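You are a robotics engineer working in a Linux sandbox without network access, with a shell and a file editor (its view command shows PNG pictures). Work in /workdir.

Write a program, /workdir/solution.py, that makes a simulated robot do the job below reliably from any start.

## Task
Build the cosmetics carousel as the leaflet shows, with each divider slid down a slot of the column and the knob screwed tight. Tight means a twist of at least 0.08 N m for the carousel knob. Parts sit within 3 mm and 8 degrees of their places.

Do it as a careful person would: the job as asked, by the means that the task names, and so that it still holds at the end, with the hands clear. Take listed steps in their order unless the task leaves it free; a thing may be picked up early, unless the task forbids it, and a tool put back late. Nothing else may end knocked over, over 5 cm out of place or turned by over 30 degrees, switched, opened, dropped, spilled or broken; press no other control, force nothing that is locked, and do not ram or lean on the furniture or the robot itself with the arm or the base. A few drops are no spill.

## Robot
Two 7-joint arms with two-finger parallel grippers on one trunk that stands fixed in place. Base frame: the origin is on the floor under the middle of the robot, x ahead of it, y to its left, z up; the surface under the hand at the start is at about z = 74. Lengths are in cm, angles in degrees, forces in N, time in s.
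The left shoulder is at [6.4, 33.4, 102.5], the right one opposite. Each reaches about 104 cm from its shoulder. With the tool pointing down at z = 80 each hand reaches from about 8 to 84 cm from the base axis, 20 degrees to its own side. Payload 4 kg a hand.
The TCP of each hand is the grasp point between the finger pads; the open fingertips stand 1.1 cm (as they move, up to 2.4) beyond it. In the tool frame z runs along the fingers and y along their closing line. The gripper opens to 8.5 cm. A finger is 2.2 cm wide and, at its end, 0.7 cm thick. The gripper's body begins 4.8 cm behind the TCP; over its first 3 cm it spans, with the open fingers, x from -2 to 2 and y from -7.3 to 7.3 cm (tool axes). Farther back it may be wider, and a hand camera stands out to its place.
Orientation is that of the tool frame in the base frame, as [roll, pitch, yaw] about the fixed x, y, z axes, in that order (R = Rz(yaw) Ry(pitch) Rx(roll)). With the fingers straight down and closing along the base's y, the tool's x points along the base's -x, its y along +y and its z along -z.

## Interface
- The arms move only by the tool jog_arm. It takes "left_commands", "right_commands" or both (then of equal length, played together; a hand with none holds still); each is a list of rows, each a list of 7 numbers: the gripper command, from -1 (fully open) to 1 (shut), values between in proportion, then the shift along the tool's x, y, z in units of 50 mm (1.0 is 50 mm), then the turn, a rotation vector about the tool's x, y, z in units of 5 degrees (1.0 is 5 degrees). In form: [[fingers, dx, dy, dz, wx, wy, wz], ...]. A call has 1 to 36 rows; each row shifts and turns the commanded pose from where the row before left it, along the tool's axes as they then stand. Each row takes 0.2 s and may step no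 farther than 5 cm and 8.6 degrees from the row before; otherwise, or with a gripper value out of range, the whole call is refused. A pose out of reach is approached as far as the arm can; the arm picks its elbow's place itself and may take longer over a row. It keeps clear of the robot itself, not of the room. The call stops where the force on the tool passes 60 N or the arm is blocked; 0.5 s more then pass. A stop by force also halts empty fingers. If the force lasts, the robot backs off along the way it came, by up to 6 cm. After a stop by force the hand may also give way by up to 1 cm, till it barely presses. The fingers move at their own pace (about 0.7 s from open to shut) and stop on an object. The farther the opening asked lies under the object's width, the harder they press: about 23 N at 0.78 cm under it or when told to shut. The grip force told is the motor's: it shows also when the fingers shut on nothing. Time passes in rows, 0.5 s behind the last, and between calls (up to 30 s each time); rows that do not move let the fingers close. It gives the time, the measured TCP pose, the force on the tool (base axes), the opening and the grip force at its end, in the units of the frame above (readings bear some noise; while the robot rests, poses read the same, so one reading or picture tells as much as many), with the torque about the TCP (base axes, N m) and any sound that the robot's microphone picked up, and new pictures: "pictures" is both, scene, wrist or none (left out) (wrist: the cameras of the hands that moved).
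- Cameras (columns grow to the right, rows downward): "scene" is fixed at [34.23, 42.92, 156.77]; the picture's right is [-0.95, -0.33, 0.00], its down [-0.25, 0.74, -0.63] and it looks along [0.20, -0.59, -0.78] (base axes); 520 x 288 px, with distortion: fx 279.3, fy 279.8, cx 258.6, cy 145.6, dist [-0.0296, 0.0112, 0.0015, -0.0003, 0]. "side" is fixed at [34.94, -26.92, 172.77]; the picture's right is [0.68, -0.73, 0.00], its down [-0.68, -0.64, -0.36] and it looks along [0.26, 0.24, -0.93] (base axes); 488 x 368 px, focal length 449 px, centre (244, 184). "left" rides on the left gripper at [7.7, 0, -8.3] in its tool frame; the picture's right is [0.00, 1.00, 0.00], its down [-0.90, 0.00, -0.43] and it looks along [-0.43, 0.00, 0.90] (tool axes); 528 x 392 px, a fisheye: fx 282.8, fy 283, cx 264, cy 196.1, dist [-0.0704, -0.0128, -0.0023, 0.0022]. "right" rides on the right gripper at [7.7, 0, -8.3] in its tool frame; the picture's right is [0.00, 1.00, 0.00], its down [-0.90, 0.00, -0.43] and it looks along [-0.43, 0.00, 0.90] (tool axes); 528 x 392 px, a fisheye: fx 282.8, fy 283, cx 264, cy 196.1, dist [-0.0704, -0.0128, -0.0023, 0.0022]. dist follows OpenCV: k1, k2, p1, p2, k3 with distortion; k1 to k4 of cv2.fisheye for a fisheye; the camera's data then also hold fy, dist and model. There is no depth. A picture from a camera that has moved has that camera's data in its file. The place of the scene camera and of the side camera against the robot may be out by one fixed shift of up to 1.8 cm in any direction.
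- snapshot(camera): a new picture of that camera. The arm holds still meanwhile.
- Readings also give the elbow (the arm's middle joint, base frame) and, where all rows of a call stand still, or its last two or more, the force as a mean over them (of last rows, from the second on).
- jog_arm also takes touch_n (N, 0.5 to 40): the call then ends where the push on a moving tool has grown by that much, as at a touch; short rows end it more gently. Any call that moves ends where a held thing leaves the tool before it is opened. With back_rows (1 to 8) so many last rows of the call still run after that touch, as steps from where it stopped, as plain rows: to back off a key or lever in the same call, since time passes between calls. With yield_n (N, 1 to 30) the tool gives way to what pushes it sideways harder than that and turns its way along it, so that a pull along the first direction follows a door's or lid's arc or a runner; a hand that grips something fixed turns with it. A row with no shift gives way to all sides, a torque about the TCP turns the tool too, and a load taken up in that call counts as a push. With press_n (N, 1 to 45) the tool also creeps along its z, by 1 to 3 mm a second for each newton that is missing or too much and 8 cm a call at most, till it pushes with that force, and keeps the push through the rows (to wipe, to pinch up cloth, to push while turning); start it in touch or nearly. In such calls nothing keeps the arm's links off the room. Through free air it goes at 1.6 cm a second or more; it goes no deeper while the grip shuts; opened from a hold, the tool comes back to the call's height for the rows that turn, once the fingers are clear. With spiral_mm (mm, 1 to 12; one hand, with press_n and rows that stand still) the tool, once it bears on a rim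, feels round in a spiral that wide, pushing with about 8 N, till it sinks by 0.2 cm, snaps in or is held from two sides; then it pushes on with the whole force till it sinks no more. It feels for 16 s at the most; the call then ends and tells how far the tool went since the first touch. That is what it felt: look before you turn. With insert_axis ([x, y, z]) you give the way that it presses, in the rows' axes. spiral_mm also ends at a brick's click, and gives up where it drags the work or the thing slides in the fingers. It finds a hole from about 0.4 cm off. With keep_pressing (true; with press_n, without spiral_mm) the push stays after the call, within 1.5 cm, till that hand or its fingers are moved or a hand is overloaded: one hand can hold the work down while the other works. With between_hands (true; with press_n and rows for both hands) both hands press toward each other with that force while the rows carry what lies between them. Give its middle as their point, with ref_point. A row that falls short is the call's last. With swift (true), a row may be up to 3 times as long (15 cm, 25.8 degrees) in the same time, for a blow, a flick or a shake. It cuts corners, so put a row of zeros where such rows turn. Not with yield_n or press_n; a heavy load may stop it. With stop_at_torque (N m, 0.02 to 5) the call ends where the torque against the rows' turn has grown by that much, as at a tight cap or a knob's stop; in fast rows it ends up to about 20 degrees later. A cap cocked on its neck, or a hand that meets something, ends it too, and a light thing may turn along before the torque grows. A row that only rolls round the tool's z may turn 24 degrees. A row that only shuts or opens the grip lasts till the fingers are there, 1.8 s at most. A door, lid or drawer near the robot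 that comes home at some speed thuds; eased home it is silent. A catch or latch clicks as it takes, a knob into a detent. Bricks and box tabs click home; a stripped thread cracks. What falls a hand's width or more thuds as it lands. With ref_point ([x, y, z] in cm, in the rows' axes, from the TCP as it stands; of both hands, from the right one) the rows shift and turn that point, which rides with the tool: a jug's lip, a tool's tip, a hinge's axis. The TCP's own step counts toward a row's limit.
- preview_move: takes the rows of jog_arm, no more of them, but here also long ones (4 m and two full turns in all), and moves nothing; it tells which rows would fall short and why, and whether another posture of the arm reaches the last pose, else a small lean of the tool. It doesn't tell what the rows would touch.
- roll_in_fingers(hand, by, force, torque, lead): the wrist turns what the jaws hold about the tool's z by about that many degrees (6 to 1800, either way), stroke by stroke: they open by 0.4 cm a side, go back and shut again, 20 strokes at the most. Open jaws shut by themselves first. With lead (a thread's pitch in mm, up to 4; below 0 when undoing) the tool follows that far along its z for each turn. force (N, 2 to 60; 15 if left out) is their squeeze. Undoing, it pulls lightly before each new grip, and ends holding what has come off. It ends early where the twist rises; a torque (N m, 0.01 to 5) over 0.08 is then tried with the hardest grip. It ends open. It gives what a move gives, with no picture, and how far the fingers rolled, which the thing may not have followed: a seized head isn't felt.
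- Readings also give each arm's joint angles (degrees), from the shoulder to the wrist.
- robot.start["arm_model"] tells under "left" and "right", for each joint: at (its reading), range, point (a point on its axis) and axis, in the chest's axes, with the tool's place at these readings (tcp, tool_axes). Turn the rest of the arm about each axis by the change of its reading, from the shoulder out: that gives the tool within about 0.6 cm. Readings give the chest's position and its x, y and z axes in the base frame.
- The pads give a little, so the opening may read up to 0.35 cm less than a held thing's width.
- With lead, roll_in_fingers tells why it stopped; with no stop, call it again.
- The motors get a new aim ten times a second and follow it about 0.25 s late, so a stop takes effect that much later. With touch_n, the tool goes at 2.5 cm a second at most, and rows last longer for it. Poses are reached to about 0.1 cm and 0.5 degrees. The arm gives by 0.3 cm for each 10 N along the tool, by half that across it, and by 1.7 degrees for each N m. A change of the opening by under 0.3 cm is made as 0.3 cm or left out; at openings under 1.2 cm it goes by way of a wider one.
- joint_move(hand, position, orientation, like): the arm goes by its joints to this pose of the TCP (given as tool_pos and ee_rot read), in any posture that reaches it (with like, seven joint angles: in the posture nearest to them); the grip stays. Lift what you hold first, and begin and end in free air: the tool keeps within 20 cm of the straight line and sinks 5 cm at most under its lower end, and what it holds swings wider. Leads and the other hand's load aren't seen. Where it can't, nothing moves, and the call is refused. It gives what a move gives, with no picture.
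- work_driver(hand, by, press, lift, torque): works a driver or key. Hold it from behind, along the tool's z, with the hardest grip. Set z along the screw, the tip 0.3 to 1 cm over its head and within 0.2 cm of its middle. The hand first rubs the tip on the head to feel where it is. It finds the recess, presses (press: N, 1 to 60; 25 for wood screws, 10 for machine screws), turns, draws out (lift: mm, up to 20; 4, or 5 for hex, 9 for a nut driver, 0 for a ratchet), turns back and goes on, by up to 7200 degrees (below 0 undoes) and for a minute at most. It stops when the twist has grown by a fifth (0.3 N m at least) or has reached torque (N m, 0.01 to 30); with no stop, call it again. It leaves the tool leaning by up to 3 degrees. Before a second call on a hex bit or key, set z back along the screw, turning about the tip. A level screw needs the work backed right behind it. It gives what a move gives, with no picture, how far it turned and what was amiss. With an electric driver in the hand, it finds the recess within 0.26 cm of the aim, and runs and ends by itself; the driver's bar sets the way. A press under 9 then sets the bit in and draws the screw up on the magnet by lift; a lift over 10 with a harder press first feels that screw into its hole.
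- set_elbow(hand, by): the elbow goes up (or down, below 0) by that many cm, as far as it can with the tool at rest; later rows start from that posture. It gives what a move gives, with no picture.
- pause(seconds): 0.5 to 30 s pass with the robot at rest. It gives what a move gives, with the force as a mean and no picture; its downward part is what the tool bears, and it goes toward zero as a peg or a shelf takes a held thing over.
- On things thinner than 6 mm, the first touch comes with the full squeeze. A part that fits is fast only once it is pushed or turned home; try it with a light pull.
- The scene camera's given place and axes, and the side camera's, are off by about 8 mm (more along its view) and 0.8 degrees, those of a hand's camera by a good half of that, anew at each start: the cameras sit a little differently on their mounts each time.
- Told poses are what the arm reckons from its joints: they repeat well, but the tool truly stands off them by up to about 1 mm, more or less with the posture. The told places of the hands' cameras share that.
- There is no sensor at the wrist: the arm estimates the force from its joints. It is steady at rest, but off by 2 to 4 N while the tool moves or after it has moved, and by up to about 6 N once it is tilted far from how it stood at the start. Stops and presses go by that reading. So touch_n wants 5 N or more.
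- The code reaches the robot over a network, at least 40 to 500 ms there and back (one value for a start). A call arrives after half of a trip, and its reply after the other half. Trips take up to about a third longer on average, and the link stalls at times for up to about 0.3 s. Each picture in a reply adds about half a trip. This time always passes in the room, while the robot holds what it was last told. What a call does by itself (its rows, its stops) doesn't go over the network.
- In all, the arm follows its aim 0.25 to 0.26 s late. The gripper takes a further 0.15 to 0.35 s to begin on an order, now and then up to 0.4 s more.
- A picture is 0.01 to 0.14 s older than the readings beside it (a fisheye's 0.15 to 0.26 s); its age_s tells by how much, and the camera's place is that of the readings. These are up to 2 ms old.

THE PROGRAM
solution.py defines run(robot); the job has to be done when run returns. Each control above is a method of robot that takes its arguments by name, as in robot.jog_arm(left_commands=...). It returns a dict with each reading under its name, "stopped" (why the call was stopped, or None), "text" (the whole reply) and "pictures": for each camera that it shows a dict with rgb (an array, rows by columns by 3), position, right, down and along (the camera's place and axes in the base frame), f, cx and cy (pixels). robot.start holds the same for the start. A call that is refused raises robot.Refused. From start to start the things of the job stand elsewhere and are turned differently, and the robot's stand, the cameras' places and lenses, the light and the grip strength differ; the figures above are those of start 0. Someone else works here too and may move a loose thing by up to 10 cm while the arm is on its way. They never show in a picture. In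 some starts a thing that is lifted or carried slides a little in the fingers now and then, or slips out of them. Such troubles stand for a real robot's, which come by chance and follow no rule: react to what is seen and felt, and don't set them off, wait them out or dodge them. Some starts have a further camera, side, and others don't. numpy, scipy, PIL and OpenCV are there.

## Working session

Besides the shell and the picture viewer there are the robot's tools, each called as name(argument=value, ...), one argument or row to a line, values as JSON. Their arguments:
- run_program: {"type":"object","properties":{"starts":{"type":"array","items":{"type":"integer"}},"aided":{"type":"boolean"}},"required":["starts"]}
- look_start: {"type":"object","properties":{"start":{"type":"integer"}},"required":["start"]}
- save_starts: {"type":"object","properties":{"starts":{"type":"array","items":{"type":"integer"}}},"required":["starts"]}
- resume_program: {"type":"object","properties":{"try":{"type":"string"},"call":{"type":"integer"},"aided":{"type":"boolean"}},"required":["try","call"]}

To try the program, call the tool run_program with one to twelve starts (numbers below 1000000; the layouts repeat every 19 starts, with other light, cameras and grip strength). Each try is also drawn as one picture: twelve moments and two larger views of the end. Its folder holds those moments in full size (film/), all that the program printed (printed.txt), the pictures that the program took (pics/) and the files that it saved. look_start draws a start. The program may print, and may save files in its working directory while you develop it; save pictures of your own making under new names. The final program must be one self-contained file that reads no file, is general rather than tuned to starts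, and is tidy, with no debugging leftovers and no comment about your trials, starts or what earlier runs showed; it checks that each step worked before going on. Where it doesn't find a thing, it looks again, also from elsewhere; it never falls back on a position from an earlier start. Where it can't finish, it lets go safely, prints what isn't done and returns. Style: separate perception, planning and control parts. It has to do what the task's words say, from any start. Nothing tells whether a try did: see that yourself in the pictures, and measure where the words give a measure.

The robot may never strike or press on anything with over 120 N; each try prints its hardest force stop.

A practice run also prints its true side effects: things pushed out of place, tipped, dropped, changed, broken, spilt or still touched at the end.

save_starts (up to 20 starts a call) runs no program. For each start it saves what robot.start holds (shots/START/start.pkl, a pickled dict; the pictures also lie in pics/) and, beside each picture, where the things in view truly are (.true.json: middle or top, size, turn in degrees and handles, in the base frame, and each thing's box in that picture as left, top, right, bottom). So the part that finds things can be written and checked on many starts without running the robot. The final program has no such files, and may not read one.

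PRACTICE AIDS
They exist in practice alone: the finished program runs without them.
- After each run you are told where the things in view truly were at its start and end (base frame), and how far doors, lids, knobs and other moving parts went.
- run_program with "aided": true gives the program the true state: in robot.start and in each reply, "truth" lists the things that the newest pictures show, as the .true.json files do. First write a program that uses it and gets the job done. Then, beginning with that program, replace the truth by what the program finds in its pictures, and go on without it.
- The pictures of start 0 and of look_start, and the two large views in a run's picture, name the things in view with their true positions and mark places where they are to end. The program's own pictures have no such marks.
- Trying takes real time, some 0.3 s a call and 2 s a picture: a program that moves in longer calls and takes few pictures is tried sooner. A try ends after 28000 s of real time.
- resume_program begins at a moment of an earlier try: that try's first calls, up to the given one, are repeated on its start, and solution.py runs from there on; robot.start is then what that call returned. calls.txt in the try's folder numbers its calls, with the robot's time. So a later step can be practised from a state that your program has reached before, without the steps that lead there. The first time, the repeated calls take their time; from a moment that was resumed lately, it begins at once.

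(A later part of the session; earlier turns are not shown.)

```bash
cd /workdir; cat src/00_head.py src/10_shapes.py src/12_models.py
```

```text
"""Builds the cosmetics carousel: foot, bearing, large dish, column, four dividers, small dish,
washer and knob, in the leaflet's order.

Lengths are in cm, angles in degrees, poses are 4 x 4 matrices in the base frame. The file has
these parts: geometry, models, perception, planning, control, and the job itself.
"""
import collections
import contextlib
import copy
import functools
import itertools

import cv2
import numpy as np
from scipy import ndimage
from scipy.spatial.transform import Rotation

# ==================================================================================================
# Geometry
# ==================================================================================================

UP = np.array([0.0, 0.0, 1.0])
TOOL_DOWN = np.diag([1.0, -1.0, -1.0])


def pose(position=(0, 0, 0), rotation=None):
    matrix = np.eye(4)
    matrix[:3, 3] = position
    if rotation is not None:
        matrix[:3, :3] = rotation
    return matrix


def inverse(matrix):
    return pose(-matrix[:3, :3].T @ matrix[:3, 3], matrix[:3, :3].T)


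def apply(matrix, points):
    """Moves points by a pose; a stack of poses gives a stack of point sets."""
    if matrix.ndim == 2:
        return points @ matrix[:3, :3].T + matrix[:3, 3]
    return points @ matrix[:, :3, :3].transpose(0, 2, 1) + matrix[:, None, :3, 3]


def shifted(matrix, shift):
    result = matrix.copy()
    result[..., :3, 3] += shift
    return result


def raised(matrix, height):
    return shifted(matrix, height * UP)


def at_height(matrix, z):
    return raised(matrix, z - matrix[2, 3])


def turn(vector):
    """The rotation matrix of a rotation vector in degrees."""
    return cv2.Rodrigues(np.radians(np.asarray(vector, float)))[0]


def turn_vector(rotation):
    return Rotation.from_matrix(rotation).as_rotvec(degrees=True)


def spin(angle):
    return turn(angle * UP)


def unit(vector):
    return vector / np.maximum(np.linalg.norm(vector, axis=-1, keepdims=True), 1e-9)


def wrap(angle, period=360.0):
    return (angle + period / 2) % period - period / 2


def bearing_of(vector):
    """The compass direction of a vector's level part."""
    return np.degrees(np.arctan2(vector[..., 1], vector[..., 0]))


def heading(angle):
    return spin(angle)[:, 0]


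def angle_between(a, b):
    return float(np.degrees(np.arccos(np.clip(unit(a) @ unit(b), -1, 1))))


def turn_onto(a, b):
    """The shortest rotation that takes direction a to direction b."""
    axis = np.cross(a, b)
    if np.linalg.norm(axis) < 1e-9:
        axis = np.cross(a, [0.6, 0.8, 0.0]) + np.cross(a, UP)
    return turn(unit(axis) * angle_between(a, b))


def facing(azimuth, lean=0.0, roll=0.0):
    """Tool orientation: fingers down, the camera's side toward the azimuth. A lean above zero
    swings the fingers that way and so lifts the camera."""
    return spin(azimuth) @ turn([0, -lean, 0]) @ turn([roll, 0, 0]) @ TOOL_DOWN


def facing_angles(rotation):
    return Rotation.from_matrix(rotation @ TOOL_DOWN).as_euler("ZYX", degrees=True) * [1, -1, 1]


def level_gap(a, b):
    """The level distance between two poses."""
    return float(np.linalg.norm(a[:2, 3] - b[:2, 3]))


def grid(*axes):
    return np.stack(np.meshgrid(*axes, indexing="ij"), -1).reshape(-1, len(axes))


def spread(half, step):
    count = int(round(half / step))
    return np.arange(-count, count + 1) * step


def thinned(points, count):
    """At most so many of the rows, evenly spread."""
    return points[np.random.default_rng(0).permutation(len(points))[:count]]


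def along_line(a, b, spacing):
    """Points spread between a and b, clear of both ends."""
    a, b = np.asarray(a, float), np.asarray(b, float)
    count = max(1, int(round(np.linalg.norm(b - a) / spacing)))
    return a + (b - a) * ((np.arange(count) + 0.5) / count)[:, None]


# ==================================================================================================
# Models of the parts and of the hand
# ==================================================================================================


class Shape:
    """A solid that is made from flat outlines (the first is its rim, the others are holes)."""

    def __init__(self, outlines, colour, spacing, cell):
        self.outlines = [np.array(outline, float) for outline in outlines]
        self.colour, self.spacing, self.cell = colour, spacing, cell
        self.low = self.outlines[0].min(0) - 2.0
        size = np.ceil((self.outlines[0].max(0) + 2.0 - self.low) / cell).astype(int) + 1
        mask = np.zeros(size[::-1], np.uint8)
        for index, outline in enumerate(self.outlines):
            corners = np.round((outline - self.low) / cell * 16).astype(np.int32)
            cv2.fillPoly(mask, [corners], int(index == 0), shift=4)
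        outside, inside = (cv2.distanceTransform(m, cv2.DIST_L2, 5) for m in (1 - mask, mask))
        self.field = (outside - np.maximum(inside - 1, 0)) * cell

    def flat_distance(self, a, b):
        a, b = (a - self.low[0]) / self.cell, (b - self.low[1]) / self.cell
        rows, columns = self.field.shape
        i, j = np.clip(a, 0, columns - 1), np.clip(b, 0, rows - 1)
        beyond = np.hypot(a - i, b - j) * self.cell
        return self.field[(j + 0.5).astype(np.intp), (i + 0.5).astype(np.intp)] + beyond

    def sides(self):
        for outline in self.outlines:
            yield from zip(outline, np.roll(outline, -1, 0))


class Turned(Shape):
    """An outline of (radius, z), listed counter-clockwise, that is turned about z."""

    round = True

    def __init__(self, outline, colour, spacing, rings=None):
        super().__init__([[(r if r > 0 else -1, z) for r, z in outline]], colour, spacing, 0.025)
        self.outlines = [np.array(outline, float)]
        self.half = np.abs(self.outlines[0]).max(0)[[0, 0, 1]]
        self.radius = float(np.linalg.norm(self.outlines[0], axis=1).max())
        circles = [self.circle(r, z, spacing) for r, z in rings or outline if r > 0]
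        self.points = np.vstack(circles)
        self.tangents = unit(np.cross(UP, self.points))
        self.skin = np.vstack([self.circle(r, z, 1.5 * spacing) for a, b in self.sides()
                               for r, z in along_line(a, b, 1.5 * spacing) if r > 0])

    @staticmethod
    def circle(radius, z, spacing):
        angles = np.linspace(0, 2 * np.pi, max(16, int(2 * np.pi * radius / spacing)), False)
        return np.c_[radius * np.cos(angles), radius * np.sin(angles), np.full(len(angles), z)]

    def distance(self, points):
        return self.flat_distance(np.hypot(points[..., 0], points[..., 1]), points[..., 2])

    def edges(self, eye):
        """Points and directions of the rims, and of the outline as it is seen from the eye."""
        points, tangents = [self.points], [self.tangents]
        for (r0, z0), (r1, z1) in self.sides():
            if z1 - z0 < 0.15 or max(r0, r1) == 0:
                continue
            cosine = (r0 + (r1 - r0) / (z1 - z0) * (eye[2] - z0)) / (np.hypot(*eye[:2]) + 1e-9)
            for sign in (-1, 1) if abs(cosine) < 1 else ():
                angle = np.arctan2(eye[1], eye[0]) + sign * np.arccos(cosine)
                ends = [np.array([r * np.cos(angle), r * np.sin(angle), z])
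                        for r, z in ((r0, z0), (r1, z1))]
                points.append(along_line(*ends, min(self.spacing, 0.25)))
                tangents.append(np.tile(unit(ends[1] - ends[0]), (len(points[-1]), 1)))
        return np.vstack(points), np.vstack(tangents)


class Drawn(Shape):
    """Outlines in x and y that are drawn out along z."""

    round = False

    def __init__(self, outlines, height, colour, spacing, cell=0.025):
        super().__init__(outlines, colour, spacing, cell)
        self.half = np.r_[np.abs(self.outlines[0]).max(0), height / 2]
        self.radius = float(np.linalg.norm(self.half))
        top, lines = height / 2, []
        for a, b in self.sides():
            lines += [((*a, z), (*b, z), spacing / 2) for z in (-top, top)]
        lines += [((*a, -top), (*a, top), spacing) for a in self.outlines[0]]
        runs = [along_line(*line) for line in lines]
        self.points = np.vstack(runs)
        self.tangents = np.vstack([np.tile(unit(np.subtract(b, a)), (len(run), 1))
                                   for (a, b, _), run in zip(lines, runs)])
        cells = grid(*(along_line([-h], [h], 1.5 * spacing)[:, 0] for h in self.half))
        ends = cells[(cells[:, 2] == cells[0, 2]) & (self.distance(cells) < 0), :2]
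        walls = np.vstack([along_line(a, b, 1.5 * spacing) for a, b in self.sides()])
        self.skin = np.array([(*p, z) for p in walls for z in np.unique(cells[:, 2])]
                             + [(*p, z) for p in ends for z in (-top, top)])

    def distance(self, points):
        flat = self.flat_distance(points[..., 0], points[..., 1])
        return np.maximum(flat, np.abs(points[..., 2]) - self.half[2])

    def edges(self, eye):
        return self.points, self.tangents


def dish(radius, height):
    low, high, floor, inner = -height / 2, height / 2, 0.4 - height / 2, radius - 0.3
    return Turned([(BORE, low), (radius, low), (radius, high), (inner, high), (inner, floor),
                   (BORE, floor)], "cream", 0.5)


def ring(radius, height, colour, spacing):
    low, high = -height / 2, height / 2
    return Turned([(BORE, low), (radius, low), (radius, high), (BORE, high)], colour, spacing)


def rectangle(length, width):
    return np.array([(-1, -1), (1, -1), (1, 1), (-1, 1)]) * (length / 2, width / 2)


def slotted_outline():
    slot = [(1.8, -1.8), (1.8, -0.28), (1.45, -0.28), (1.45, -0.55), (0.9, -0.55), (0.9, 0.55),
            (1.45, 0.55), (1.45, 0.28), (1.8, 0.28)]
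    return [spin(angle)[:2, :2] @ corner for angle in (0, 90, 180, 270) for corner in slot]


BORE = 0.47
FOOT = Turned([(0, -7), (7, -7), (7, -5.7), (6.7, -5.4), (0.4, -5.4), (0.4, 7), (0, 7)], "dark", 0.5)
BEARING = ring(2.5, 0.9, "steel", 0.25)
LARGE_DISH = dish(8.4, 2.2)
COLUMN = Drawn([slotted_outline(), Turned.circle(BORE, 0, 0.2)[:, :2]], 9.0, "cream", 0.4)
DIVIDER = Drawn([[(-3.4, -0.2), (3.1, -0.2), (3.1, -0.45), (3.4, -0.45), (3.4, 0.45), (3.1, 0.45),
                  (3.1, 0.2), (-3.4, 0.2)]], 8.9, "pink", 0.4)
SMALL_DISH = dish(5.15, 1.5)
WASHER = ring(1.3, 0.4, "dark", 0.2)
KNOB = Turned([(BORE, -1.5), (0.9, -1.5), (0.9, -0.1), (1.4, 0.22), (1.4, 1.2), (1.1, 1.5),
               (0, 1.5), (0, 0), (BORE, 0)], "gold", 0.15)
ROD_TIP = Turned([(0, -1.5), (0.4, -1.5), (0.4, 1.5), (0, 1.5)], "steel", 0.12, rings=[(0.4, 1.5)])
BOARD = Drawn([rectangle(27, 78)], 0.9, "wood", 1.5, 0.1)
HOLDER = Drawn([rectangle(5.4, 2.4), rectangle(5.2, 0.6)], 1.9, "wood", 1.0)
LEAFLET = Drawn([[(-9.65, -13.25), (9.65, -13.25), (0, 13.25)]], 41.5, "paper", 1.5, 0.1)
DIVIDERS = [f"divider {number}" for number in (1, 2, 3, 4)]
# The parts in the leaflet's order, each with the height of its middle over the table once it is built in.
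PARTS = {"foot": (FOOT, 7.0), "bearing": (BEARING, 2.05), "large dish": (LARGE_DISH, 3.6),
         "column": (COLUMN, 7.4), **dict.fromkeys(DIVIDERS, (DIVIDER, 7.35)),
         "small dish": (SMALL_DISH, 12.65), "washer": (WASHER, 12.5), "knob": (KNOB, 14.2)}
GUIDES = ("foot", "large dish", "column", "small dish")
SLOT_RADIUS = 4.4
SPINS = np.array([pose(rotation=spin(angle)) for angle in range(0, 360, 15)])

OPEN = 8.5
TOOL_LENGTH = 31.0
# Straight stretches of one open finger's outline, as pairs of ends in the tool frame.
FINGER_OUTLINE = np.array([
    (1.042, -4.942, 0.768, 1.018, -4.393, 0.791), (0.704, -4.263, 1.040, -0.904, -4.264, 0.992),
    (-1.061, -4.263, 0.853, -1.076, -4.262, -2.137), (0.728, -5.553, -1.906, 0.704, -5.563, 0.149),
    (0.775, -6.628, -3.453, 0.749, -6.097, -3.237), (1.223, -7.058, -6.261, 1.219, -7.306, -4.375),
    (1.698, -3.130, -4.749, 1.724, -2.271, -5.757), (1.747, -3.354, -6.272, 1.722, -3.903, -5.632),
    (1.069, -1.130, -4.932, 1.039, -0.643, -4.940), (1.057, -0.408, -5.034, 1.045, -0.017, -5.126),
    (-1.024, -6.109, -4.077, -1.142, -6.019, -5.302), (1.236, -7.106, -3.642, 1.238, -6.685, -3.526),
]).reshape(-1, 2, 3)


def finger_tip(width):
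    """How far the finger tips stand beyond the TCP at an opening."""
    return float(np.sqrt(5.706 ** 2 - (width / 2 - 0.5) ** 2) - 3.25)


def block(x, y, z):
    """A box, as a pose and half sizes, from its ranges along the three axes."""
    ranges = np.array([x, y, z], float)
    return pose(ranges.mean(1)), np.abs(ranges[:, 1] - ranges[:, 0]) / 2


def link(a, b, half_x):
    """The box of a finger link between two pivots in the tool's y and z."""
    way = b - a
    frame = pose([0, *(a + b) / 2], turn([bearing_of(way), 0, 0]))
    return frame, np.array([half_x, np.linalg.norm(way) / 2 + 0.45, 0.58])


def gripper_boxes(width):
    """The boxes of the fingers and the palm at an opening; pads and finger backs come first."""
    tip, gap = finger_tip(width), width / 2
    swing = 0.58 - np.arcsin((gap - 0.55) / 5.76)
    ends, links = [], []
    for side in (np.array([1, 1]), np.array([-1, 1])):
        knuckle, heel = side * (gap + 0.77, tip - 4.45), side * (gap + 2.57, tip - 5.1)
        crank = side * (3.06 + 3.17 * np.cos(swing), 3.17 * np.sin(swing) - 8.36)
        ends += [block((-1.1, 1.1), side[0] * np.array([gap, gap + 0.72]), (tip - 3.75, tip)),
                 block((-0.8, 0.8), side[0] * np.array([gap + 0.7, gap + 1.35]), (tip - 4.4, tip - 0.75))]
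        links += [link(side * (1.32, -7.76), knuckle, 1.8), link(knuckle, heel, 0.9),
                  link(crank, heel, 1.35), link(side * (3.06, -8.36), crank, 1.35)]
    return ends + links + [block((-2, 2), (-2.5, 2.5), (-7.8, -4.8))]


def box_skin(box, spacing):
    frame, half = box
    cells = grid(*(np.linspace(-h, h, int(np.ceil(2 * h / spacing)) + 1) for h in half))
    return apply(frame, cells[np.any(np.abs(cells) > half - 1e-6, axis=1)])


@functools.lru_cache(maxsize=None)
def hand_skin(width):
    """Points all over the hand, its camera and the wrist, and the room that each is to keep."""
    boxes = gripper_boxes(width)
    boxes += [block((-3.2, 3.2), (-3.8, 3.8), (-10, -7.8)), block((-5.5, -3), (-1.7, 1.7), (-12, -8)),
              block((6.2, 10), (-1.7, 1.7), (-11.6, -7.8)), block((3, 7), (-1.2, 1.2), (-12, -10)),
              block((4, 8.3), (-4.7, 4.7), (-21, -13.5))]
    fingers = np.vstack([box_skin(box, 0.6) for box in boxes[:4]])
    body = np.vstack([box_skin(box, 1.3) for box in boxes[4:]]
                     + [Turned.circle(3.9, z, 1.2) for z in (-10, -11.3, -12.6)]
                     + [Turned.circle(5.0, z, 2.0) for z in np.arange(-36.0, -13.0, 2.0)])
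    return np.vstack([fingers, body]), np.r_[np.full(len(fingers), 0.1), 0.3 - 0.04 * body[:, 2]]
```

```bash
cd /workdir; cat src/20_view.py src/22_camera.py
```

```text
# ==================================================================================================
# Perception: pictures, and fitting models to their edges
# ==================================================================================================


IMAGE_CIRCLE = 272
EDGE_SCALE = 6.0
CHANCE = 0.22
TABLE_GUESS = 74.0
# The usual ranges of redness, yellowness and lightness of each surface.
COLOURS = {
    "table": ((-0.03, 0.03), (-0.06, 0.06), (-0.9, 0.4)),
    "paper": ((0.01, 0.04), (0.035, 0.1), (-0.4, 0.3)),
    "steel": ((0.035, 0.1), (-0.01, 0.1), (-0.8, 0.0)),
    "dark": ((0.0, 0.08), (-0.05, 0.12), (-3.0, -0.5)),
    "cream": ((-0.03, 0.03), (0.14, 0.33), (-1.2, 0.6)),
    "wood": ((0.045, 0.1), (0.33, 0.55), (-1.4, 0.1)),
    "gold": ((-0.4, 0.04), (0.62, 2.0), (-1.8, 0.3)),
    "pink": ((0.25, 0.7), (-0.1, 0.25), (-2.0, 0.1)),
    "blue": ((-1.2, -0.15), (-0.8, -0.12), (-2.0, 0.1)),
}
COLOUR_NOISE = (0.02, 0.035, 0.15)


def lookup(image, pixels):
    """Bilinear samples of an image at pixel places of any shape; zero outside of it."""
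    flat = pixels.reshape(-1, 2).astype(np.float32)
    width = 1024 if len(flat) > 1024 else max(len(flat), 1)
    padded = np.zeros((max(1, -(-len(flat) // width)) * width, 2), np.float32)
    padded[:len(flat)] = flat
    values = cv2.remap(image, padded.reshape(-1, width, 2), None, cv2.INTER_LINEAR)
    return values.reshape(len(padded), -1)[:len(flat)].reshape(pixels.shape[:-1] + image.shape[2:])


def told_pose(picture):
    axes = np.column_stack([picture[name] for name in ("right", "down", "along")])
    left, _, right = np.linalg.svd(axes)
    return pose(picture["position"], left @ right)


class View:
    """A picture of a hand camera, with its lens, its mount, the tool's pose and the opening."""

    def __init__(self, picture, mount, tool, width, grey=None):
        self.rgb = np.asarray(picture["rgb"], np.uint8)
        self.camera, self.tool, self.grey = tool @ mount, tool, grey
        self.boxes, self.held = gripper_boxes(width), None
        self.focus = np.array([picture["f"], picture.get("fy", picture["f"])], float)
        self.centre = np.array([picture["cx"], picture["cy"]], float)
        self.size = np.array(self.rgb.shape[1::-1])
        self.dist = np.asarray(picture["dist"], float)
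        self.cache = {}

    @property
    def eye(self):
        return self.camera[:3, 3]

    def placed(self, tool):
        """This view with the tool at another pose: at the origin, it shows the tool's frame."""
        other = copy.copy(self)
        other.camera, other.tool = tool @ inverse(self.tool) @ self.camera, tool
        return other

    def holding(self, held):
        """This view with a thing, given in the tool's frame, counted as part of the hand."""
        other = copy.copy(self)
        other.held, other.cache = held, {key: value for key, value in self.cache.items() if key != "clear"}
        return other

    def project(self, points):
        """Pixel places of points, through the fisheye lens."""
        local = (points - self.eye) @ self.camera[:3, :3]
        radius = np.hypot(local[..., 0], local[..., 1]) + 1e-9
        angle = np.minimum(np.arctan2(radius, local[..., 2]), 1.4)
        k, s = self.dist, angle * angle
        scale = angle * (1 + s * (k[0] + s * (k[1] + s * (k[2] + s * k[3])))) / radius
        return local[..., :2] * scale[..., None] * self.focus + self.centre

    def in_frame(self, pixels, border=4):
        inside = np.all((pixels >= border) & (pixels <= self.size - 1 - border), -1)
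        return inside & (np.linalg.norm(pixels - self.centre, axis=-1) < IMAGE_CIRCLE - border)

    def scale(self, point):
        """Pixels to the centimetre at a point."""
        return self.focus[0] / np.linalg.norm(point - self.eye)

    def clear(self):
        """A map that is 1 where the picture shows the room and not the hand or the lens's rim."""
        if "clear" not in self.cache:
            mask = self.in_frame(np.indices(self.size).T).astype(np.uint8).copy()
            solids = [box_skin((frame, half + 0.12), 1.5) for frame, half in self.boxes]
            for points in solids + ([self.held.skin()] if self.held else []):
                corners = self.project(apply(self.tool, points))
                cv2.fillConvexPoly(mask, cv2.convexHull(corners.astype(np.int32)), 0)
            self.cache["clear"] = mask.astype(np.float32)
        return self.cache["clear"]

    def likeness(self, colour):
        """A map from 0 to 1 of how well each pixel has a colour. Glare may be any light colour."""
        if colour not in self.cache:
            smooth = cv2.GaussianBlur(self.rgb.astype(np.float32), (0, 0), 0.9)
            red, green, blue = np.log((smooth + 4) / self.grey.astype(np.float32)).transpose(2, 0, 1)
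            hues = (red - green + 0.45 * (blue - green), green - blue, green)
            off = sum(np.square((hue - np.clip(hue, *limits)) / noise)
                      for hue, limits, noise in zip(hues, COLOURS[colour], COLOUR_NOISE))
            glare = 0.6 * (smooth[..., 1] > 244) * (COLOURS[colour][2][1] > 0.2)
            self.cache[colour] = np.maximum(1 / np.square(np.square(1 + off / 3)), glare).astype(np.float32)
        return self.cache[colour]

    def behind_hand(self, points, margin=0.12):
        """Which of the points are hidden by the hand that carries the camera."""
        to_tool = inverse(self.tool)
        eye = apply(to_tool, self.eye)
        rays = apply(to_tool, points) - eye
        hidden = self.held.hides(rays + eye, eye, -margin) if self.held else np.zeros(len(points), bool)
        for frame, half in self.boxes:
            start = (eye - frame[:3, 3]) @ frame[:3, :3]
            way = rays @ frame[:3, :3] + 1e-9
            a, b = (-half - margin - start) / way, (half + margin - start) / way
            enter, leave = np.minimum(a, b).max(1), np.maximum(a, b).min(1)
            hidden |= (enter < leave) & (enter < 1) & (leave > 0)
        return hidden

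    def tones(self):
        """The picture, smoothed a little, on a scale that evens out light and shade."""
        if "tones" not in self.cache:
            smooth = cv2.GaussianBlur(self.rgb.astype(np.float32), (0, 0), 0.7)
            self.cache["tones"] = np.sqrt(smooth + 8) * 16
        return self.cache["tones"]

    def grain(self, blur):
        """Two maps, the cosine and sine of twice the edge direction, weighted by edge strength."""
        if blur not in self.cache:
            if blur:
                self.cache[blur] = cv2.GaussianBlur(self.grain(0), (0, 0), blur) * np.hypot(1, blur * 0.7)
            else:
                gx, gy = (cv2.Scharr(self.tones(), -1, *d, scale=1 / 32) for d in ((1, 0), (0, 1)))
                xx, yy, xy = ((a * b).sum(2) for a, b in ((gx, gx), (gy, gy), (gx, gy)))
                self.cache[0] = np.dstack([xx - yy, 2 * xy]) / (xx + yy + EDGE_SCALE ** 2)[..., None]
        return self.cache[blur]

    def edge_marks(self, points, tangents):
        """Pixel places and unit normals of edge points."""
        pixels = self.project(points)
        way = unit(self.project(points + 0.02 * tangents) - pixels)
        return pixels, np.stack([-way[..., 1], way[..., 0]], -1)

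    def evidence(self, points, tangents, blur=0):
        """From -1 to 1 for each edge point: does the picture have an edge there, running so?"""
        pixels, normals = self.edge_marks(points, tangents)
        grain = lookup(self.grain(blur), pixels)
        x, y = normals[..., 0], normals[..., 1]
        return grain[..., 0] * (x * x - y * y) + grain[..., 1] * 2 * x * y

    def find_edges(self, pixels, normals, reach, rising=False):
        """The three strongest edges across each mark: their offsets along the normal and their
        strengths. With rising, only steps from dark to bright count."""
        steps = np.arange(-reach - 1.5, reach + 1.6, 0.5)
        sideways = np.stack([normals[:, 1], -normals[:, 0]], -1)[:, None]
        line = pixels[:, None] + steps[:, None] * normals[:, None]
        profile = sum(lookup(self.tones(), line + k * sideways) for k in (-1, 0, 1)) / 3
        slope = profile[:, 2:] - profile[:, :-2]
        strength = np.maximum(slope.sum(2), 0) / 3 ** 0.5 if rising else np.linalg.norm(slope, axis=2)
        strength = ndimage.gaussian_filter1d(strength, 0.8, axis=1, mode="nearest")
        before, middle, after = strength[:, :-2], strength[:, 1:-1], strength[:, 2:]
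        peaks = np.where((middle > before) & (middle >= after), middle, 0)
        fine = 0.25 * (before - after) / np.minimum(before - 2 * middle + after, -1e-6)
        best = np.argsort(-peaks, axis=1)[:, :3]
        offsets = np.take_along_axis(steps[2:-2] + np.clip(fine, -0.5, 0.5), best, 1)
        return offsets, np.take_along_axis(peaks, best, 1)


class Thing:
    """A shape at a pose."""

    def __init__(self, name, shape, place):
        self.name, self.shape, self.pose = name, shape, place

    @property
    def position(self):
        return self.pose[:3, 3]

    @property
    def axis(self):
        return self.pose[:3, 2]

    def moved(self, place):
        return Thing(self.name, self.shape, place)

    def distance(self, points):
        return self.shape.distance((points - self.position) @ self.pose[:3, :3])

    def skin(self):
        return apply(self.pose, self.shape.skin)

    def hides(self, points, eye, depth=0.03):
        """Which of the points lie behind this thing, seen from the eye."""
        rays = unit(eye - points)
        towards = self.position - points
        middle = (towards * rays).sum(1)
        half = np.sqrt(np.maximum((self.shape.radius - min(depth, 0)) ** 2 - (towards ** 2).sum(1) + middle ** 2, 0))
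        first = np.maximum(middle - half, 0.06)
        last = np.minimum(middle + half, np.linalg.norm(eye - points, axis=1))
        near = np.flatnonzero((half > 0) & (last > first))
        steps = np.linspace(0, 1, int(np.clip(self.shape.radius * 8, 20, 64))) ** 1.5
        lengths = first[near, None] + (last - first)[near, None] * steps
        hidden = np.zeros(len(points), bool)
        probes = points[near, None] + lengths[..., None] * rays[near, None]
        hidden[near] = self.distance(probes).min(1) < -depth
        return hidden

    def in_sight(self, view, points, others):
        """Indices of those of this thing's points that the view shows."""
        seen = np.flatnonzero(view.in_frame(view.project(points)) & ~view.behind_hand(points))
        for thing in (self, *others):
            seen = seen[~thing.hides(points[seen], view.eye, 0.03 if thing is self else 0.0)]
        return seen

    def visible_edges(self, view, others=(), most=None):
        """Edge points and directions, in this thing's frame, that the view shows."""
        points, tangents = self.shape.edges(apply(inverse(self.pose), view.eye))
        some = thinned(np.arange(len(points)), most)
        seen = some[self.in_sight(view, apply(self.pose, points[some]), others)]
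        return points[seen], tangents[seen]


def nudged(place, step):
    """A pose moved by step: a shift, then a rotation vector about the pose's own origin."""
    return pose(place[:3, 3] + step[:3], turn(step[3:]) @ place[:3, :3])


class Marks:
    """Model edge points, and the picture edges that were found across them."""

    def __init__(self, view, place, points, tangents, reach, rising=False):
        self.view, self.points = view, points
        self.pixels, self.normals = view.edge_marks(apply(place, points), tangents @ place[:3, :3].T)
        self.offsets, strengths = view.find_edges(self.pixels, self.normals, reach, rising)
        self.trust = strengths ** 2 / (strengths ** 2 + EDGE_SCALE ** 2)
        self.trust[strengths < 0.3 * EDGE_SCALE] = 0

    def across(self, place):
        moved = self.view.project(apply(place, self.points)) - self.pixels
        return (moved * self.normals).sum(-1)

    def slopes(self, place):
        """How the marks move across their edges with each part of a nudge."""
        steps = np.stack([nudged(place, step) for step in np.eye(6) * 0.01])
        return ((self.across(steps) - self.across(place)) / 0.01).T

    def misses(self, place, width):
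        """For each mark the way to its likeliest edge, in pixels, and a weight from 0 to 1."""
        gaps = self.offsets - self.across(place)[:, None]
        weights = self.trust / (1 + (gaps / width) ** 2) ** 2
        best = weights.argmax(1)[:, None]
        return np.take_along_axis(gaps, best, 1)[:, 0], np.take_along_axis(weights, best, 1)[:, 0]


def settle(marks, place, prior, doubt, widths):
    """Robust Gauss-Newton steps that pull a pose onto its marks. It stays near the prior pose as
    doubt says: the spread of each part of a nudge."""
    slopes = np.vstack([mark.slopes(place) for mark in marks])
    stiffness = 1 / np.square(np.asarray(doubt, float))
    for width in widths:
        gaps, weights = np.hstack([mark.misses(place, width) for mark in marks])
        drift = np.r_[place[:3, 3] - prior[:3, 3], turn_vector(place[:3, :3] @ prior[:3, :3].T)]
        weighted = slopes.T * weights
        step = np.linalg.solve(weighted @ slopes + np.diag(stiffness), weighted @ gaps - stiffness * drift)
        place = nudged(place, step)
    return place


def fit(thing, views, doubt, others=(), reach=4, prior=None):
    """Refines a thing's pose on the edges of the views. Returns the moved thing and its support:
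    how much of its edges the pictures bear out beyond chance, about 0.5 for a clear sight."""
    prior = thing.pose if prior is None else prior
    for span, widths in ((reach, (reach, reach * 0.7, reach * 0.5, 1.5)), (2.5, (1.5, 1.0, 0.8, 0.8))):
        edges = [(view, *thing.visible_edges(view, others)) for view in views]
        marks = [Marks(view, thing.pose, p, t, span) for view, p, t in edges if len(p) >= 8]
        if not marks:
            return thing, 0.0
        thing = thing.moved(settle(marks, thing.pose, prior, doubt, widths))
    weights = np.hstack([mark.misses(thing.pose, 1.5)[1] for mark in marks])
    usual = 0.25 * len(thing.shape.points) * len(marks)
    return thing, float(2 * np.sum(weights - CHANCE) / (len(weights) + usual))


class Camera:
    """A hand camera. Where it truly sits on the hand is found from the open fingers' outline, and
    its colour cast from the bare table."""

    def __init__(self, picture, tool):
        self.told_mount = inverse(tool) @ told_pose(picture)
        self.mount, self.grey, self.sample = self.told_mount, None, picture

    def view(self, picture, width):
        tool = told_pose(picture) @ inverse(self.told_mount)
        return View(picture, self.mount, tool, width, self.grey)

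    def foresee(self, tool, width):
        """A stand-in for the view from a tool pose; only its geometry is of use."""
        return View(self.sample, self.mount, tool, width)

    def find_mount(self, pictures):
        views = [View(picture, self.told_mount, np.eye(4), OPEN) for picture in pictures]
        eye = pose(views[0].eye)
        ends = np.concatenate([FINGER_OUTLINE[:, ::-1], FINGER_OUTLINE * [1, -1, 1]])
        points = np.linspace(ends[:, 0], ends[:, 1], 8).reshape(-1, 3) - eye[:3, 3]
        tangents = np.tile(unit(ends[:, 1] - ends[:, 0]), (8, 1))
        shifts = grid(spread(1.2, 0.15), spread(1.2, 0.15), spread(1.2, 0.3)) + eye[:3, 3]
        pixels, normals = views[0].edge_marks(points[48:144] + shifts[:, None], tangents[48:144])
        steps = sum(np.tanh((lookup(view.tones(), pixels + 3 * normals)
                             - lookup(view.tones(), pixels - 3 * normals)).mean(2) / 30) for view in views)
        place = pose(shifts[steps.mean(1).argmax()])
        for reach, widths in ((8, (8, 6, 4)), (6, (4, 3, 3)), (4, (3, 2, 1.5)), (2.5, (1.0, 0.7, 0.5, 0.5))):
            marks = [Marks(view, place, points, tangents, reach, rising=True) for view in views]
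            place = settle(marks, place, eye, [0.7] * 6, widths)
        self.mount = eye @ inverse(place) @ self.told_mount

    def find_grey(self, pictures):
        """The commonest nearly colourless tone on the near part of the table."""
        points, samples = grid(np.arange(28.0, 50), np.arange(-50.0, 50), [TABLE_GUESS]), []
        for view in (self.view(picture, OPEN) for picture in pictures):
            pixels = view.project(points)
            samples.append(lookup(view.rgb, pixels[lookup(view.clear(), pixels) > 0.99]))
        samples = np.vstack(samples).astype(float) + 4
        tints = np.log(samples[:, [0, 2]] / samples[:, [1]])
        usable = (np.abs(tints).max(1) < 0.25) & (samples.min(1) > 70) & (samples.max(1) < 250)
        self.grey = np.median(samples[usable], 0) if usable.any() else np.full(3, 190.0)
```

```bash
cd /workdir; cat src/24_search.py src/26_scene.py
```

```text
# ==================================================================================================
# Perception: finding things
# ==================================================================================================

# The ways in which each shape may rest: a tilt about its x, and the headings to try with it.
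RESTS = {
    FOOT: [(0, [0])],
    BEARING: [(0, [0])],
    WASHER: [(0, [0])],
    LARGE_DISH: [(0, [0])],
    SMALL_DISH: [(0, [0])],
    COLUMN: [(0, range(0, 90, 15)), (90, range(0, 180, 15))]
    + [(tilt, range(0, 360, 20)) for tilt in (25, 45, 65)],
    DIVIDER: [(0, range(0, 360, 15)), (90, range(0, 360, 15))],
    KNOB: [(0, [0]), (180, [0]), (73, range(0, 360, 30)), (90, range(15, 360, 30))],
    BOARD: [(0, range(-24, 25, 4))],
    LEAFLET: [(90, range(-24, 25, 4))],
}
# Turns after which a shape looks nearly the same.
TWINS = {DIVIDER: [np.eye(4), pose(rotation=spin(180))]}
LIKELY, SURE = 0.15, 0.4
JITTER = np.vstack([np.zeros(6), np.random.default_rng(1).normal(size=(160, 6))])


@functools.lru_cache(maxsize=None)
def halo(shape, gap):
    """Points that hover about the gap off a shape's surface."""
    cloud = np.random.default_rng(2).uniform(-1, 1, (30000, 3)) * (shape.half + 1.5 * gap)
    return cloud[np.abs(shape.distance(cloud) - gap) < 0.35 * gap][:1000]


class Volume:
    """A block of space in cells, less what the scenery takes, and where each view shows them."""

    def __init__(self, views, low, high, cell, scenery=()):
        self.views, self.low, self.cell = views, np.asarray(low, float), cell
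        axes = [np.arange(a, b, cell) for a, b in zip(low, high)]
        self.points = grid(*axes).reshape(*map(len, axes), 3)
        self.pixels = [view.project(self.points).astype(np.float32) for view in views]
        self.free = np.all([thing.distance(self.points) > 0 for thing in scenery], axis=0)

    def tally(self, colour, explained=()):
        """For each cell: how many views show it in the colour, and how many show it at all."""
        coloured, shown = 0, 0
        for view, pixels in zip(self.views, self.pixels):
            mask = view.clear().copy()
            for thing in explained:
                cv2.fillConvexPoly(mask, cv2.convexHull(view.project(thing.skin()).astype(np.int32)), 0)
            both = lookup(np.dstack([mask * view.likeness(colour), mask]), pixels)
            coloured, shown = coloured + both[..., 0], shown + both[..., 1]
        return coloured, shown

    def match(self, share, offsets):
        """The mean share at offsets (level ones, and heights), for each place of the floor plan."""
        cells = np.round((offsets - [0, 0, self.low[2]]) / self.cell).astype(int)
        cells = cells[(cells[:, 2] >= 0) & (cells[:, 2] < share.shape[0])]
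        total = np.zeros(share.shape[1:], np.float32)
        for x, y, z in cells:
            to, of = (tuple(slice(max(s * d, 0), max(n + min(s * d, 0), 0)) for d, n in zip((x, y), total.shape))
                      for s in (-1, 1))
            total[to] += share[z][of]
        return total / max(len(cells), 1)

    def guesses(self, shape, levels, others, count):
        """The likeliest poses of a shape by colour alone, resting on one of the levels."""
        coloured, shown = self.tally(shape.colour, [o for o in others if o.shape.colour == shape.colour])
        share = np.ascontiguousarray((self.free * coloured / (shown + 1.0)).transpose(2, 0, 1))
        found = []
        for tilt, headings in RESTS[shape]:
            for angle, level in itertools.product(headings, levels):
                rotation = spin(angle) @ turn([tilt, 0, 0])
                skin = shape.skin @ rotation.T
                lift = (level - skin[:, 2].min()) * UP
                outer = halo(shape, 1.6) @ rotation.T
                outer = outer[outer[:, 2] < skin[:, 2].max()]
                top = self.points[0, 0, -1, 2]
                inner, outer = (thinned(p[(p[:, 2] < top) & (p[:, 2] >= level)], 120)
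                                for p in (skin + lift, outer + lift))
                score = self.match(share, inner) - (1.2 if shape.radius < 15 else 0.6) * self.match(share, outer)
                peaks = np.argwhere((score == ndimage.maximum_filter(score, 5)) & (score > 0.3 * score.max()))
                found += [(score[i, j], tilt, pose(self.points[i, j, 0] * [1, 1, 0] + lift, rotation))
                          for i, j in peaks if score[i, j] > 0.03]
        found.sort(key=lambda guess: -guess[0])
        kept = []
        for score, tilt, place in found:
            same = [p for t, p in kept if t == tilt]
            alike = [p for p in same if level_gap(p, place) < 2.5]
            if score > 0.4 * found[0][0] and len(same) < count and len(alike) < 3 and all(
                    np.linalg.norm(turn_vector(p[:3, :3].T @ place[:3, :3])) > 22 for p in alike):
                kept.append((tilt, place))
        return [place for _, place in kept]


def best_views(thing, views, others, count):
    """Those of the views that show a thing best."""
    points = thinned(thing.skin(), 60)
    worth = [lookup(view.clear(), view.project(points)).mean() ** 2 * view.scale(thing.position)
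             * (1 - any(other.hides(thing.position[None], view.eye)[0] for other in others) * 0.7)
             for view in views]
    return [views[i] for i in np.argsort(worth)[::-1][:count] if worth[i] > 0.3 * max(worth)]


def scan(thing, views, doubt, others=()):
    """Moves a thing to the pose near by whose edges the views bear out best, from coarse to fine.
    Returns it with the mean evidence of its edges."""
    edges = [(view, np.hstack(thing.visible_edges(view, others, 260))) for view in views]
    place, way = thing.pose, max(doubt[:3])
    for size in (1.0, 0.6, 0.35, 0.2):
        steps = JITTER * doubt * size
        places = np.tile(place, (len(steps), 1, 1))
        places[:, :3, 3] += steps[:, :3]
        places[:, :3, :3] = Rotation.from_rotvec(steps[:, 3:], degrees=True).as_matrix() @ place[:3, :3]
        score = np.zeros(len(steps))
        for view, marks in edges:
            blur = 2 ** int(np.clip(np.round(np.log2(0.45 * size * way * view.scale(thing.position))), 0, 3))
            if len(marks):
                tangents = marks[:, 3:] @ places[:, :3, :3].transpose(0, 2, 1)
                score += view.evidence(apply(places, marks[:, :3]), tangents, blur).sum(1)
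        place = places[score.argmax()]
    return thing.moved(place), score.max() / (sum(len(marks) for _, marks in edges) + 100)


def tint(thing, views, others=()):
    """How much better a thing's colour fills its outline than the surroundings, up to 1."""
    inside, outside = [[0.0]], [[0.0]]
    for view in views:
        likeness = view.likeness(thing.shape.colour)
        points = thinned(thing.skin(), 200)
        inside.append(lookup(likeness, view.project(points[thing.in_sight(view, points, others)])))
        points = apply(thing.pose, halo(thing.shape, 0.5)[:300])
        pixels = view.project(points)
        beside = ~thing.hides(points + 2 * thing.shape.radius * unit(points - view.eye), view.eye, -0.2)
        outside.append(lookup(likeness, pixels[beside & (lookup(view.clear(), pixels) > 0.5)]))
    return float(np.hstack(inside).mean() - 0.6 * np.hstack(outside).mean())


def rest_doubt(thing):
    """How far a guess by colour may be off."""
    if thing.shape in (BOARD, LEAFLET):
        return np.array([1.2, 1.2, 0.02, 0.02, 0.02, 2])
    slanted = 10 < angle_between(thing.axis, UP) < 80
    tilt = 9 if slanted else 4 if thing.shape in (LARGE_DISH, SMALL_DISH, KNOB) else 1
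    return np.array([0.6, 0.6, 0.45, tilt, tilt, 12 if thing.shape is KNOB else 7])


def identify(name, shape, places, views, others):
    """Fits a shape from each of the guessed places; returns the best thing and its score."""
    rough = []
    for place in places:
        thing = Thing(name, shape, place)
        near = [other for other in others if other.distance(thing.position) < 12]
        chosen = best_views(thing, views, near, 4)
        rough.append((*scan(thing, chosen[:3], rest_doubt(thing), near), thing, chosen, near))
    best, best_score = None, 0.0
    for thing, _, guess, chosen, near in sorted(rough, key=lambda entry: -entry[1])[:5]:
        for twin in TWINS.get(shape, [np.eye(4)]):
            start = thing.moved(thing.pose @ twin)
            found, support = fit(start, chosen, rest_doubt(guess), near, prior=guess.pose @ twin)
            score = support * np.sqrt(max(tint(found, chosen, near), 0))
            if score > best_score and all(o.distance(found.skin()).min() > -0.9 for o in near):
                best, best_score = found, score
    return best, best_score


def pursue(name, shape, places, views, others):
    """Like identify, but a doubtful find is tried again from poses round about it."""
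    thing, score = identify(name, shape, places, views, others)
    if thing and score < SURE:
        steps = 2.4 * rest_doubt(thing)[0] * np.array([heading(angle) for angle in range(0, 360, 90)])
        second = identify(name, shape, [shifted(thing.pose, step) for step in steps], views, others)
        return max((thing, score), second, key=lambda find: find[1])
    return thing, score


class Cloth:
    """The room that cloth takes beside the board: from where the views agree on a cloth's colour
    at the table, upward as far as they don't show anything else."""

    def __init__(self, views, board):
        self.low, self.cell = np.array([20.0, -90.0, board.position[2] + 1.0]), 1.5
        volume = Volume(views, self.low, self.low + (94, 180, 46), self.cell)
        (blue, shown), (pink, _) = volume.tally("blue"), volume.tally("pink")
        taken = np.maximum(blue, pink) >= 0.55 * shown - 0.1
        beside = np.abs((volume.points[:, :, 0] - board.position) @ board.pose[:3, 1]) > BOARD.half[1]
        taken[:, :, 0] = ndimage.binary_opening(taken[:, :, 0] & (shown[:, :, 0] > 1.5) & beside)
        taken = np.logical_and.accumulate(taken, axis=2)
        self.field = (ndimage.distance_transform_edt(~taken) - 0.6) * self.cell if taken.any() else 99.0 + taken

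    def distance(self, points):
        cells = np.moveaxis((points - self.low) / self.cell, -1, 0)
        return ndimage.map_coordinates(self.field, cells, order=1, mode="nearest")


class Scene:
    """What is known of the things on the table. A part that is held or lost isn't among them."""

    def __init__(self):
        self.things, self.scenery, self.built = {}, [], []
        self.table, self.survey_views = TABLE_GUESS, []

    def others(self, *names):
        return [thing for thing in self.things.values() if thing.name not in names]

    def distance(self, points, ignore=(), most=4.0):
        """How far points are from the nearest surface, up to a limit."""
        gaps = np.minimum(points[:, 2] - self.table, most)
        for cloth in self.scenery[1:]:
            gaps = np.minimum(gaps, cloth.distance(points))
        low, high = points.min(0) - most, points.max(0) + most
        for thing in self.others(*ignore):
            if np.linalg.norm(thing.position - np.clip(thing.position, low, high)) < thing.shape.radius:
                local = (points - thing.position) @ thing.pose[:3, :3]
                near = np.flatnonzero(np.all(np.abs(local) < thing.shape.half + most, axis=1))
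                gaps[near] = np.minimum(gaps[near], thing.shape.distance(local[near]))
        return gaps

    def floor(self, point, ignore=()):
        """The height of the first surface under a point."""
        heights = np.arange(max(point[2], self.table), self.table - 0.1, -0.05)
        solid = self.distance(point * [1, 1, 0] + heights[:, None] * UP, ignore) <= 0
        return float(heights[solid.argmax()])

    def find_setting(self, views):
        """Finds the board, the leaflet and the cloth. Returns whether the board was seen."""
        volume = Volume(views, (28, -66, self.table + 0.4), (112, 66, self.table + 2), 0.75)
        for name, shape in (("board", BOARD), ("leaflet", LEAFLET)):
            others = self.others(name)
            thing, _ = pursue(name, shape, volume.guesses(shape, [self.table], others, 6), views, others)
            if thing:
                self.things[name] = thing
        if "board" not in self.things:
            return False
        board = self.things["board"]
        board.pose = pose([*board.position[:2], self.table + BOARD.half[2]], spin(bearing_of(board.pose[:3, 0])))
        self.scenery = [self.things.get("leaflet", board), Cloth(views, board)]
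        self.survey_views = views
        return True

    def find_parts(self, names, views):
        """Searches all round the board for parts, the large ones first."""
        volume = self.volume(views, self.things["board"].position - (3, 0, 0), (36, 56), 0.75)
        for name in sorted(names, key=lambda name: -PARTS[name][0].radius + 9 * (name == "column")):
            thing = self.search(name, volume)
            if thing and thing.shape is DIVIDER and not self.built and abs(thing.axis[2]) > 0.98:
                foot = pose(thing.position - (DIVIDER.half[2] - 0.9) * UP, spin(bearing_of(thing.pose[:3, 0])))
                self.things[f"holder of {name}"] = Thing(f"holder of {name}", HOLDER, foot)

    def volume(self, views, middle, half, cell):
        low, high = middle[:2] - half, middle[:2] + half
        top = self.table + 10 + 7 * (len(self.levels(middle, max(half))) > 1)
        return Volume(views, (*low, self.table + 0.3), (*high, top), cell, self.scenery)

    def levels(self, middle, reach):
        """The heights at which a loose part may rest near a point: the table or board, or a dish."""
        dishes = [self.things[name] for name in ("large dish", "small dish") if name in self.built]
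        return [self.table + 0.6] + [dish.position[2] - dish.shape.half[2] + 0.4 for dish in dishes
                                     if np.linalg.norm((dish.position - middle)[:2]) < reach + 8]

    def search(self, name, volume, hints=()):
        """Looks for a part in a volume and notes it if it is there."""
        shape, others = PARTS[name][0], self.others(name)
        middle = volume.points.mean((0, 1, 2))
        levels = self.levels(middle, middle[1] - volume.low[1])
        guesses = volume.guesses(shape, levels, others, 6)
        return self.note(*pursue(name, shape, [*hints, *guesses], volume.views, others))

    def note(self, thing, score):
        if score > LIKELY:
            self.things[thing.name] = thing
            return thing
        return None

    def refind(self, name, views):
        """Finds a part anew in close views, where it was or near by. It is forgotten if it's gone."""
        old = self.things.pop(name)
        thing, score = identify(name, old.shape, [old.pose], views, self.others())
        if score > SURE and old.shape is not KNOB:
            return self.note(thing, score)
        return self.search(name, self.volume(views, old.position, (15, 15), 0.5), [old.pose])

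    def bare(self, points):
        """From 0 to 1 for points at table height: did the survey show bare table there?"""
        return np.max([lookup(view.clear() * view.likeness("table"), view.project(points))
                       for view in self.survey_views], axis=0)

    def seats(self, name):
        """The poses that a part may take in the carousel."""
        shape, height = PARTS[name]
        middle = at_height(pose(self.things["foot"].position), self.table + height)
        if shape is not DIVIDER:
            return middle @ (SPINS if shape.round else SPINS[::6])
        slots = middle @ pose(rotation=self.things["column"].pose[:3, :3]) @ SPINS[::6] @ pose([-SLOT_RADIUS, 0, 0])
        filled = [self.things[other].pose for other in self.built if other in DIVIDERS]
        return np.array([slot for slot in slots if all(level_gap(slot, other) > 2 for other in filled)])

    def shift_carousel(self, before, after):
        """Moves all built parts as one of them was seen to have moved, level and about the rod."""
        angle = wrap(bearing_of(after[:3, 0]) - bearing_of(before[:3, 0]), 90)
        motion = pose(after[:3, 3] * [1, 1, 0], spin(angle)) @ pose(before[:3, 3] * [-1, -1, 0])
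        for name in self.built:
            self.things[name] = self.things[name].moved(motion @ self.things[name].pose)

    def find_carousel(self, views):
        """Finds the carousel anew by its topmost large part, and returns that part as it is seen."""
        guide = self.things[[name for name in self.built if name in GUIDES][-1]]
        others = self.others(guide.name)
        thing, score = identify(guide.name, guide.shape, [guide.pose], views, others)
        if score < LIKELY or not agrees(thing.pose, guide.pose, 1.0, 0.5, 4):
            low, high = guide.position - (15, 15, guide.shape.half[2]), guide.position + (15, 15, guide.shape.half[2])
            others = self.others(*self.built)
            guesses = Volume(views, low, high, 0.5, self.scenery).guesses(guide.shape, [low[2]], others, 6)
            thing, score = pursue(guide.name, guide.shape, [g for g in guesses if g[2, 2] > 0.99], views, others)
        if score < LIKELY:
            return None
        self.shift_carousel(guide.pose, thing.pose)
        return thing

    def find_rod_tip(self, views):
        """The middle of the rod's upper end, and its support."""
        foot = self.things["foot"]
        tip = Thing("rod", ROD_TIP, raised(foot.pose, FOOT.half[2] - ROD_TIP.half[2]))
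        tip, support = fit(tip, views, (0.15, 0.15, 0.15, 0.2, 0.2, 0.2), self.others("foot"))
        return tip.position + ROD_TIP.half[2] * tip.axis, support


def agrees(a, b, gap, rise, tilt):
    """Whether two poses of a thing agree in level place, in height and in the line of their axes."""
    upright = abs(a[:3, 2] @ b[:3, 2]) > np.cos(np.radians(tilt))
    return level_gap(a, b) < gap and abs(a[2, 3] - b[2, 3]) < rise and upright


def find_in_hand(held, views):
    """Fits a held thing, given in the tool's frame. The jaws fix it along their closing line, but
    it may have slid or swung between them. Returns it with its support."""
    views = [view.placed(np.eye(4)) for view in views]
    doubt = np.array([0.3, 0.04, 0.3, 1.0, 4.0, 1.0])
    best, support = fit(scan(held, views, doubt)[0], views, doubt, prior=held.pose)
    if support < SURE:
        for angle, slide in itertools.product((-40, -20, -8, 0, 8, 20, 40), (0, 0.6, 1.2)):
            start = held.moved(pose([0, 0, 1.2 + slide], turn([0, angle, 0])) @ pose([0, 0, -1.2]) @ held.pose)
            other, backing = fit(scan(start, views, doubt)[0], views, doubt, prior=start.pose)
            if backing > support + 0.03:
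                best, support = other, backing
    return best, support
```

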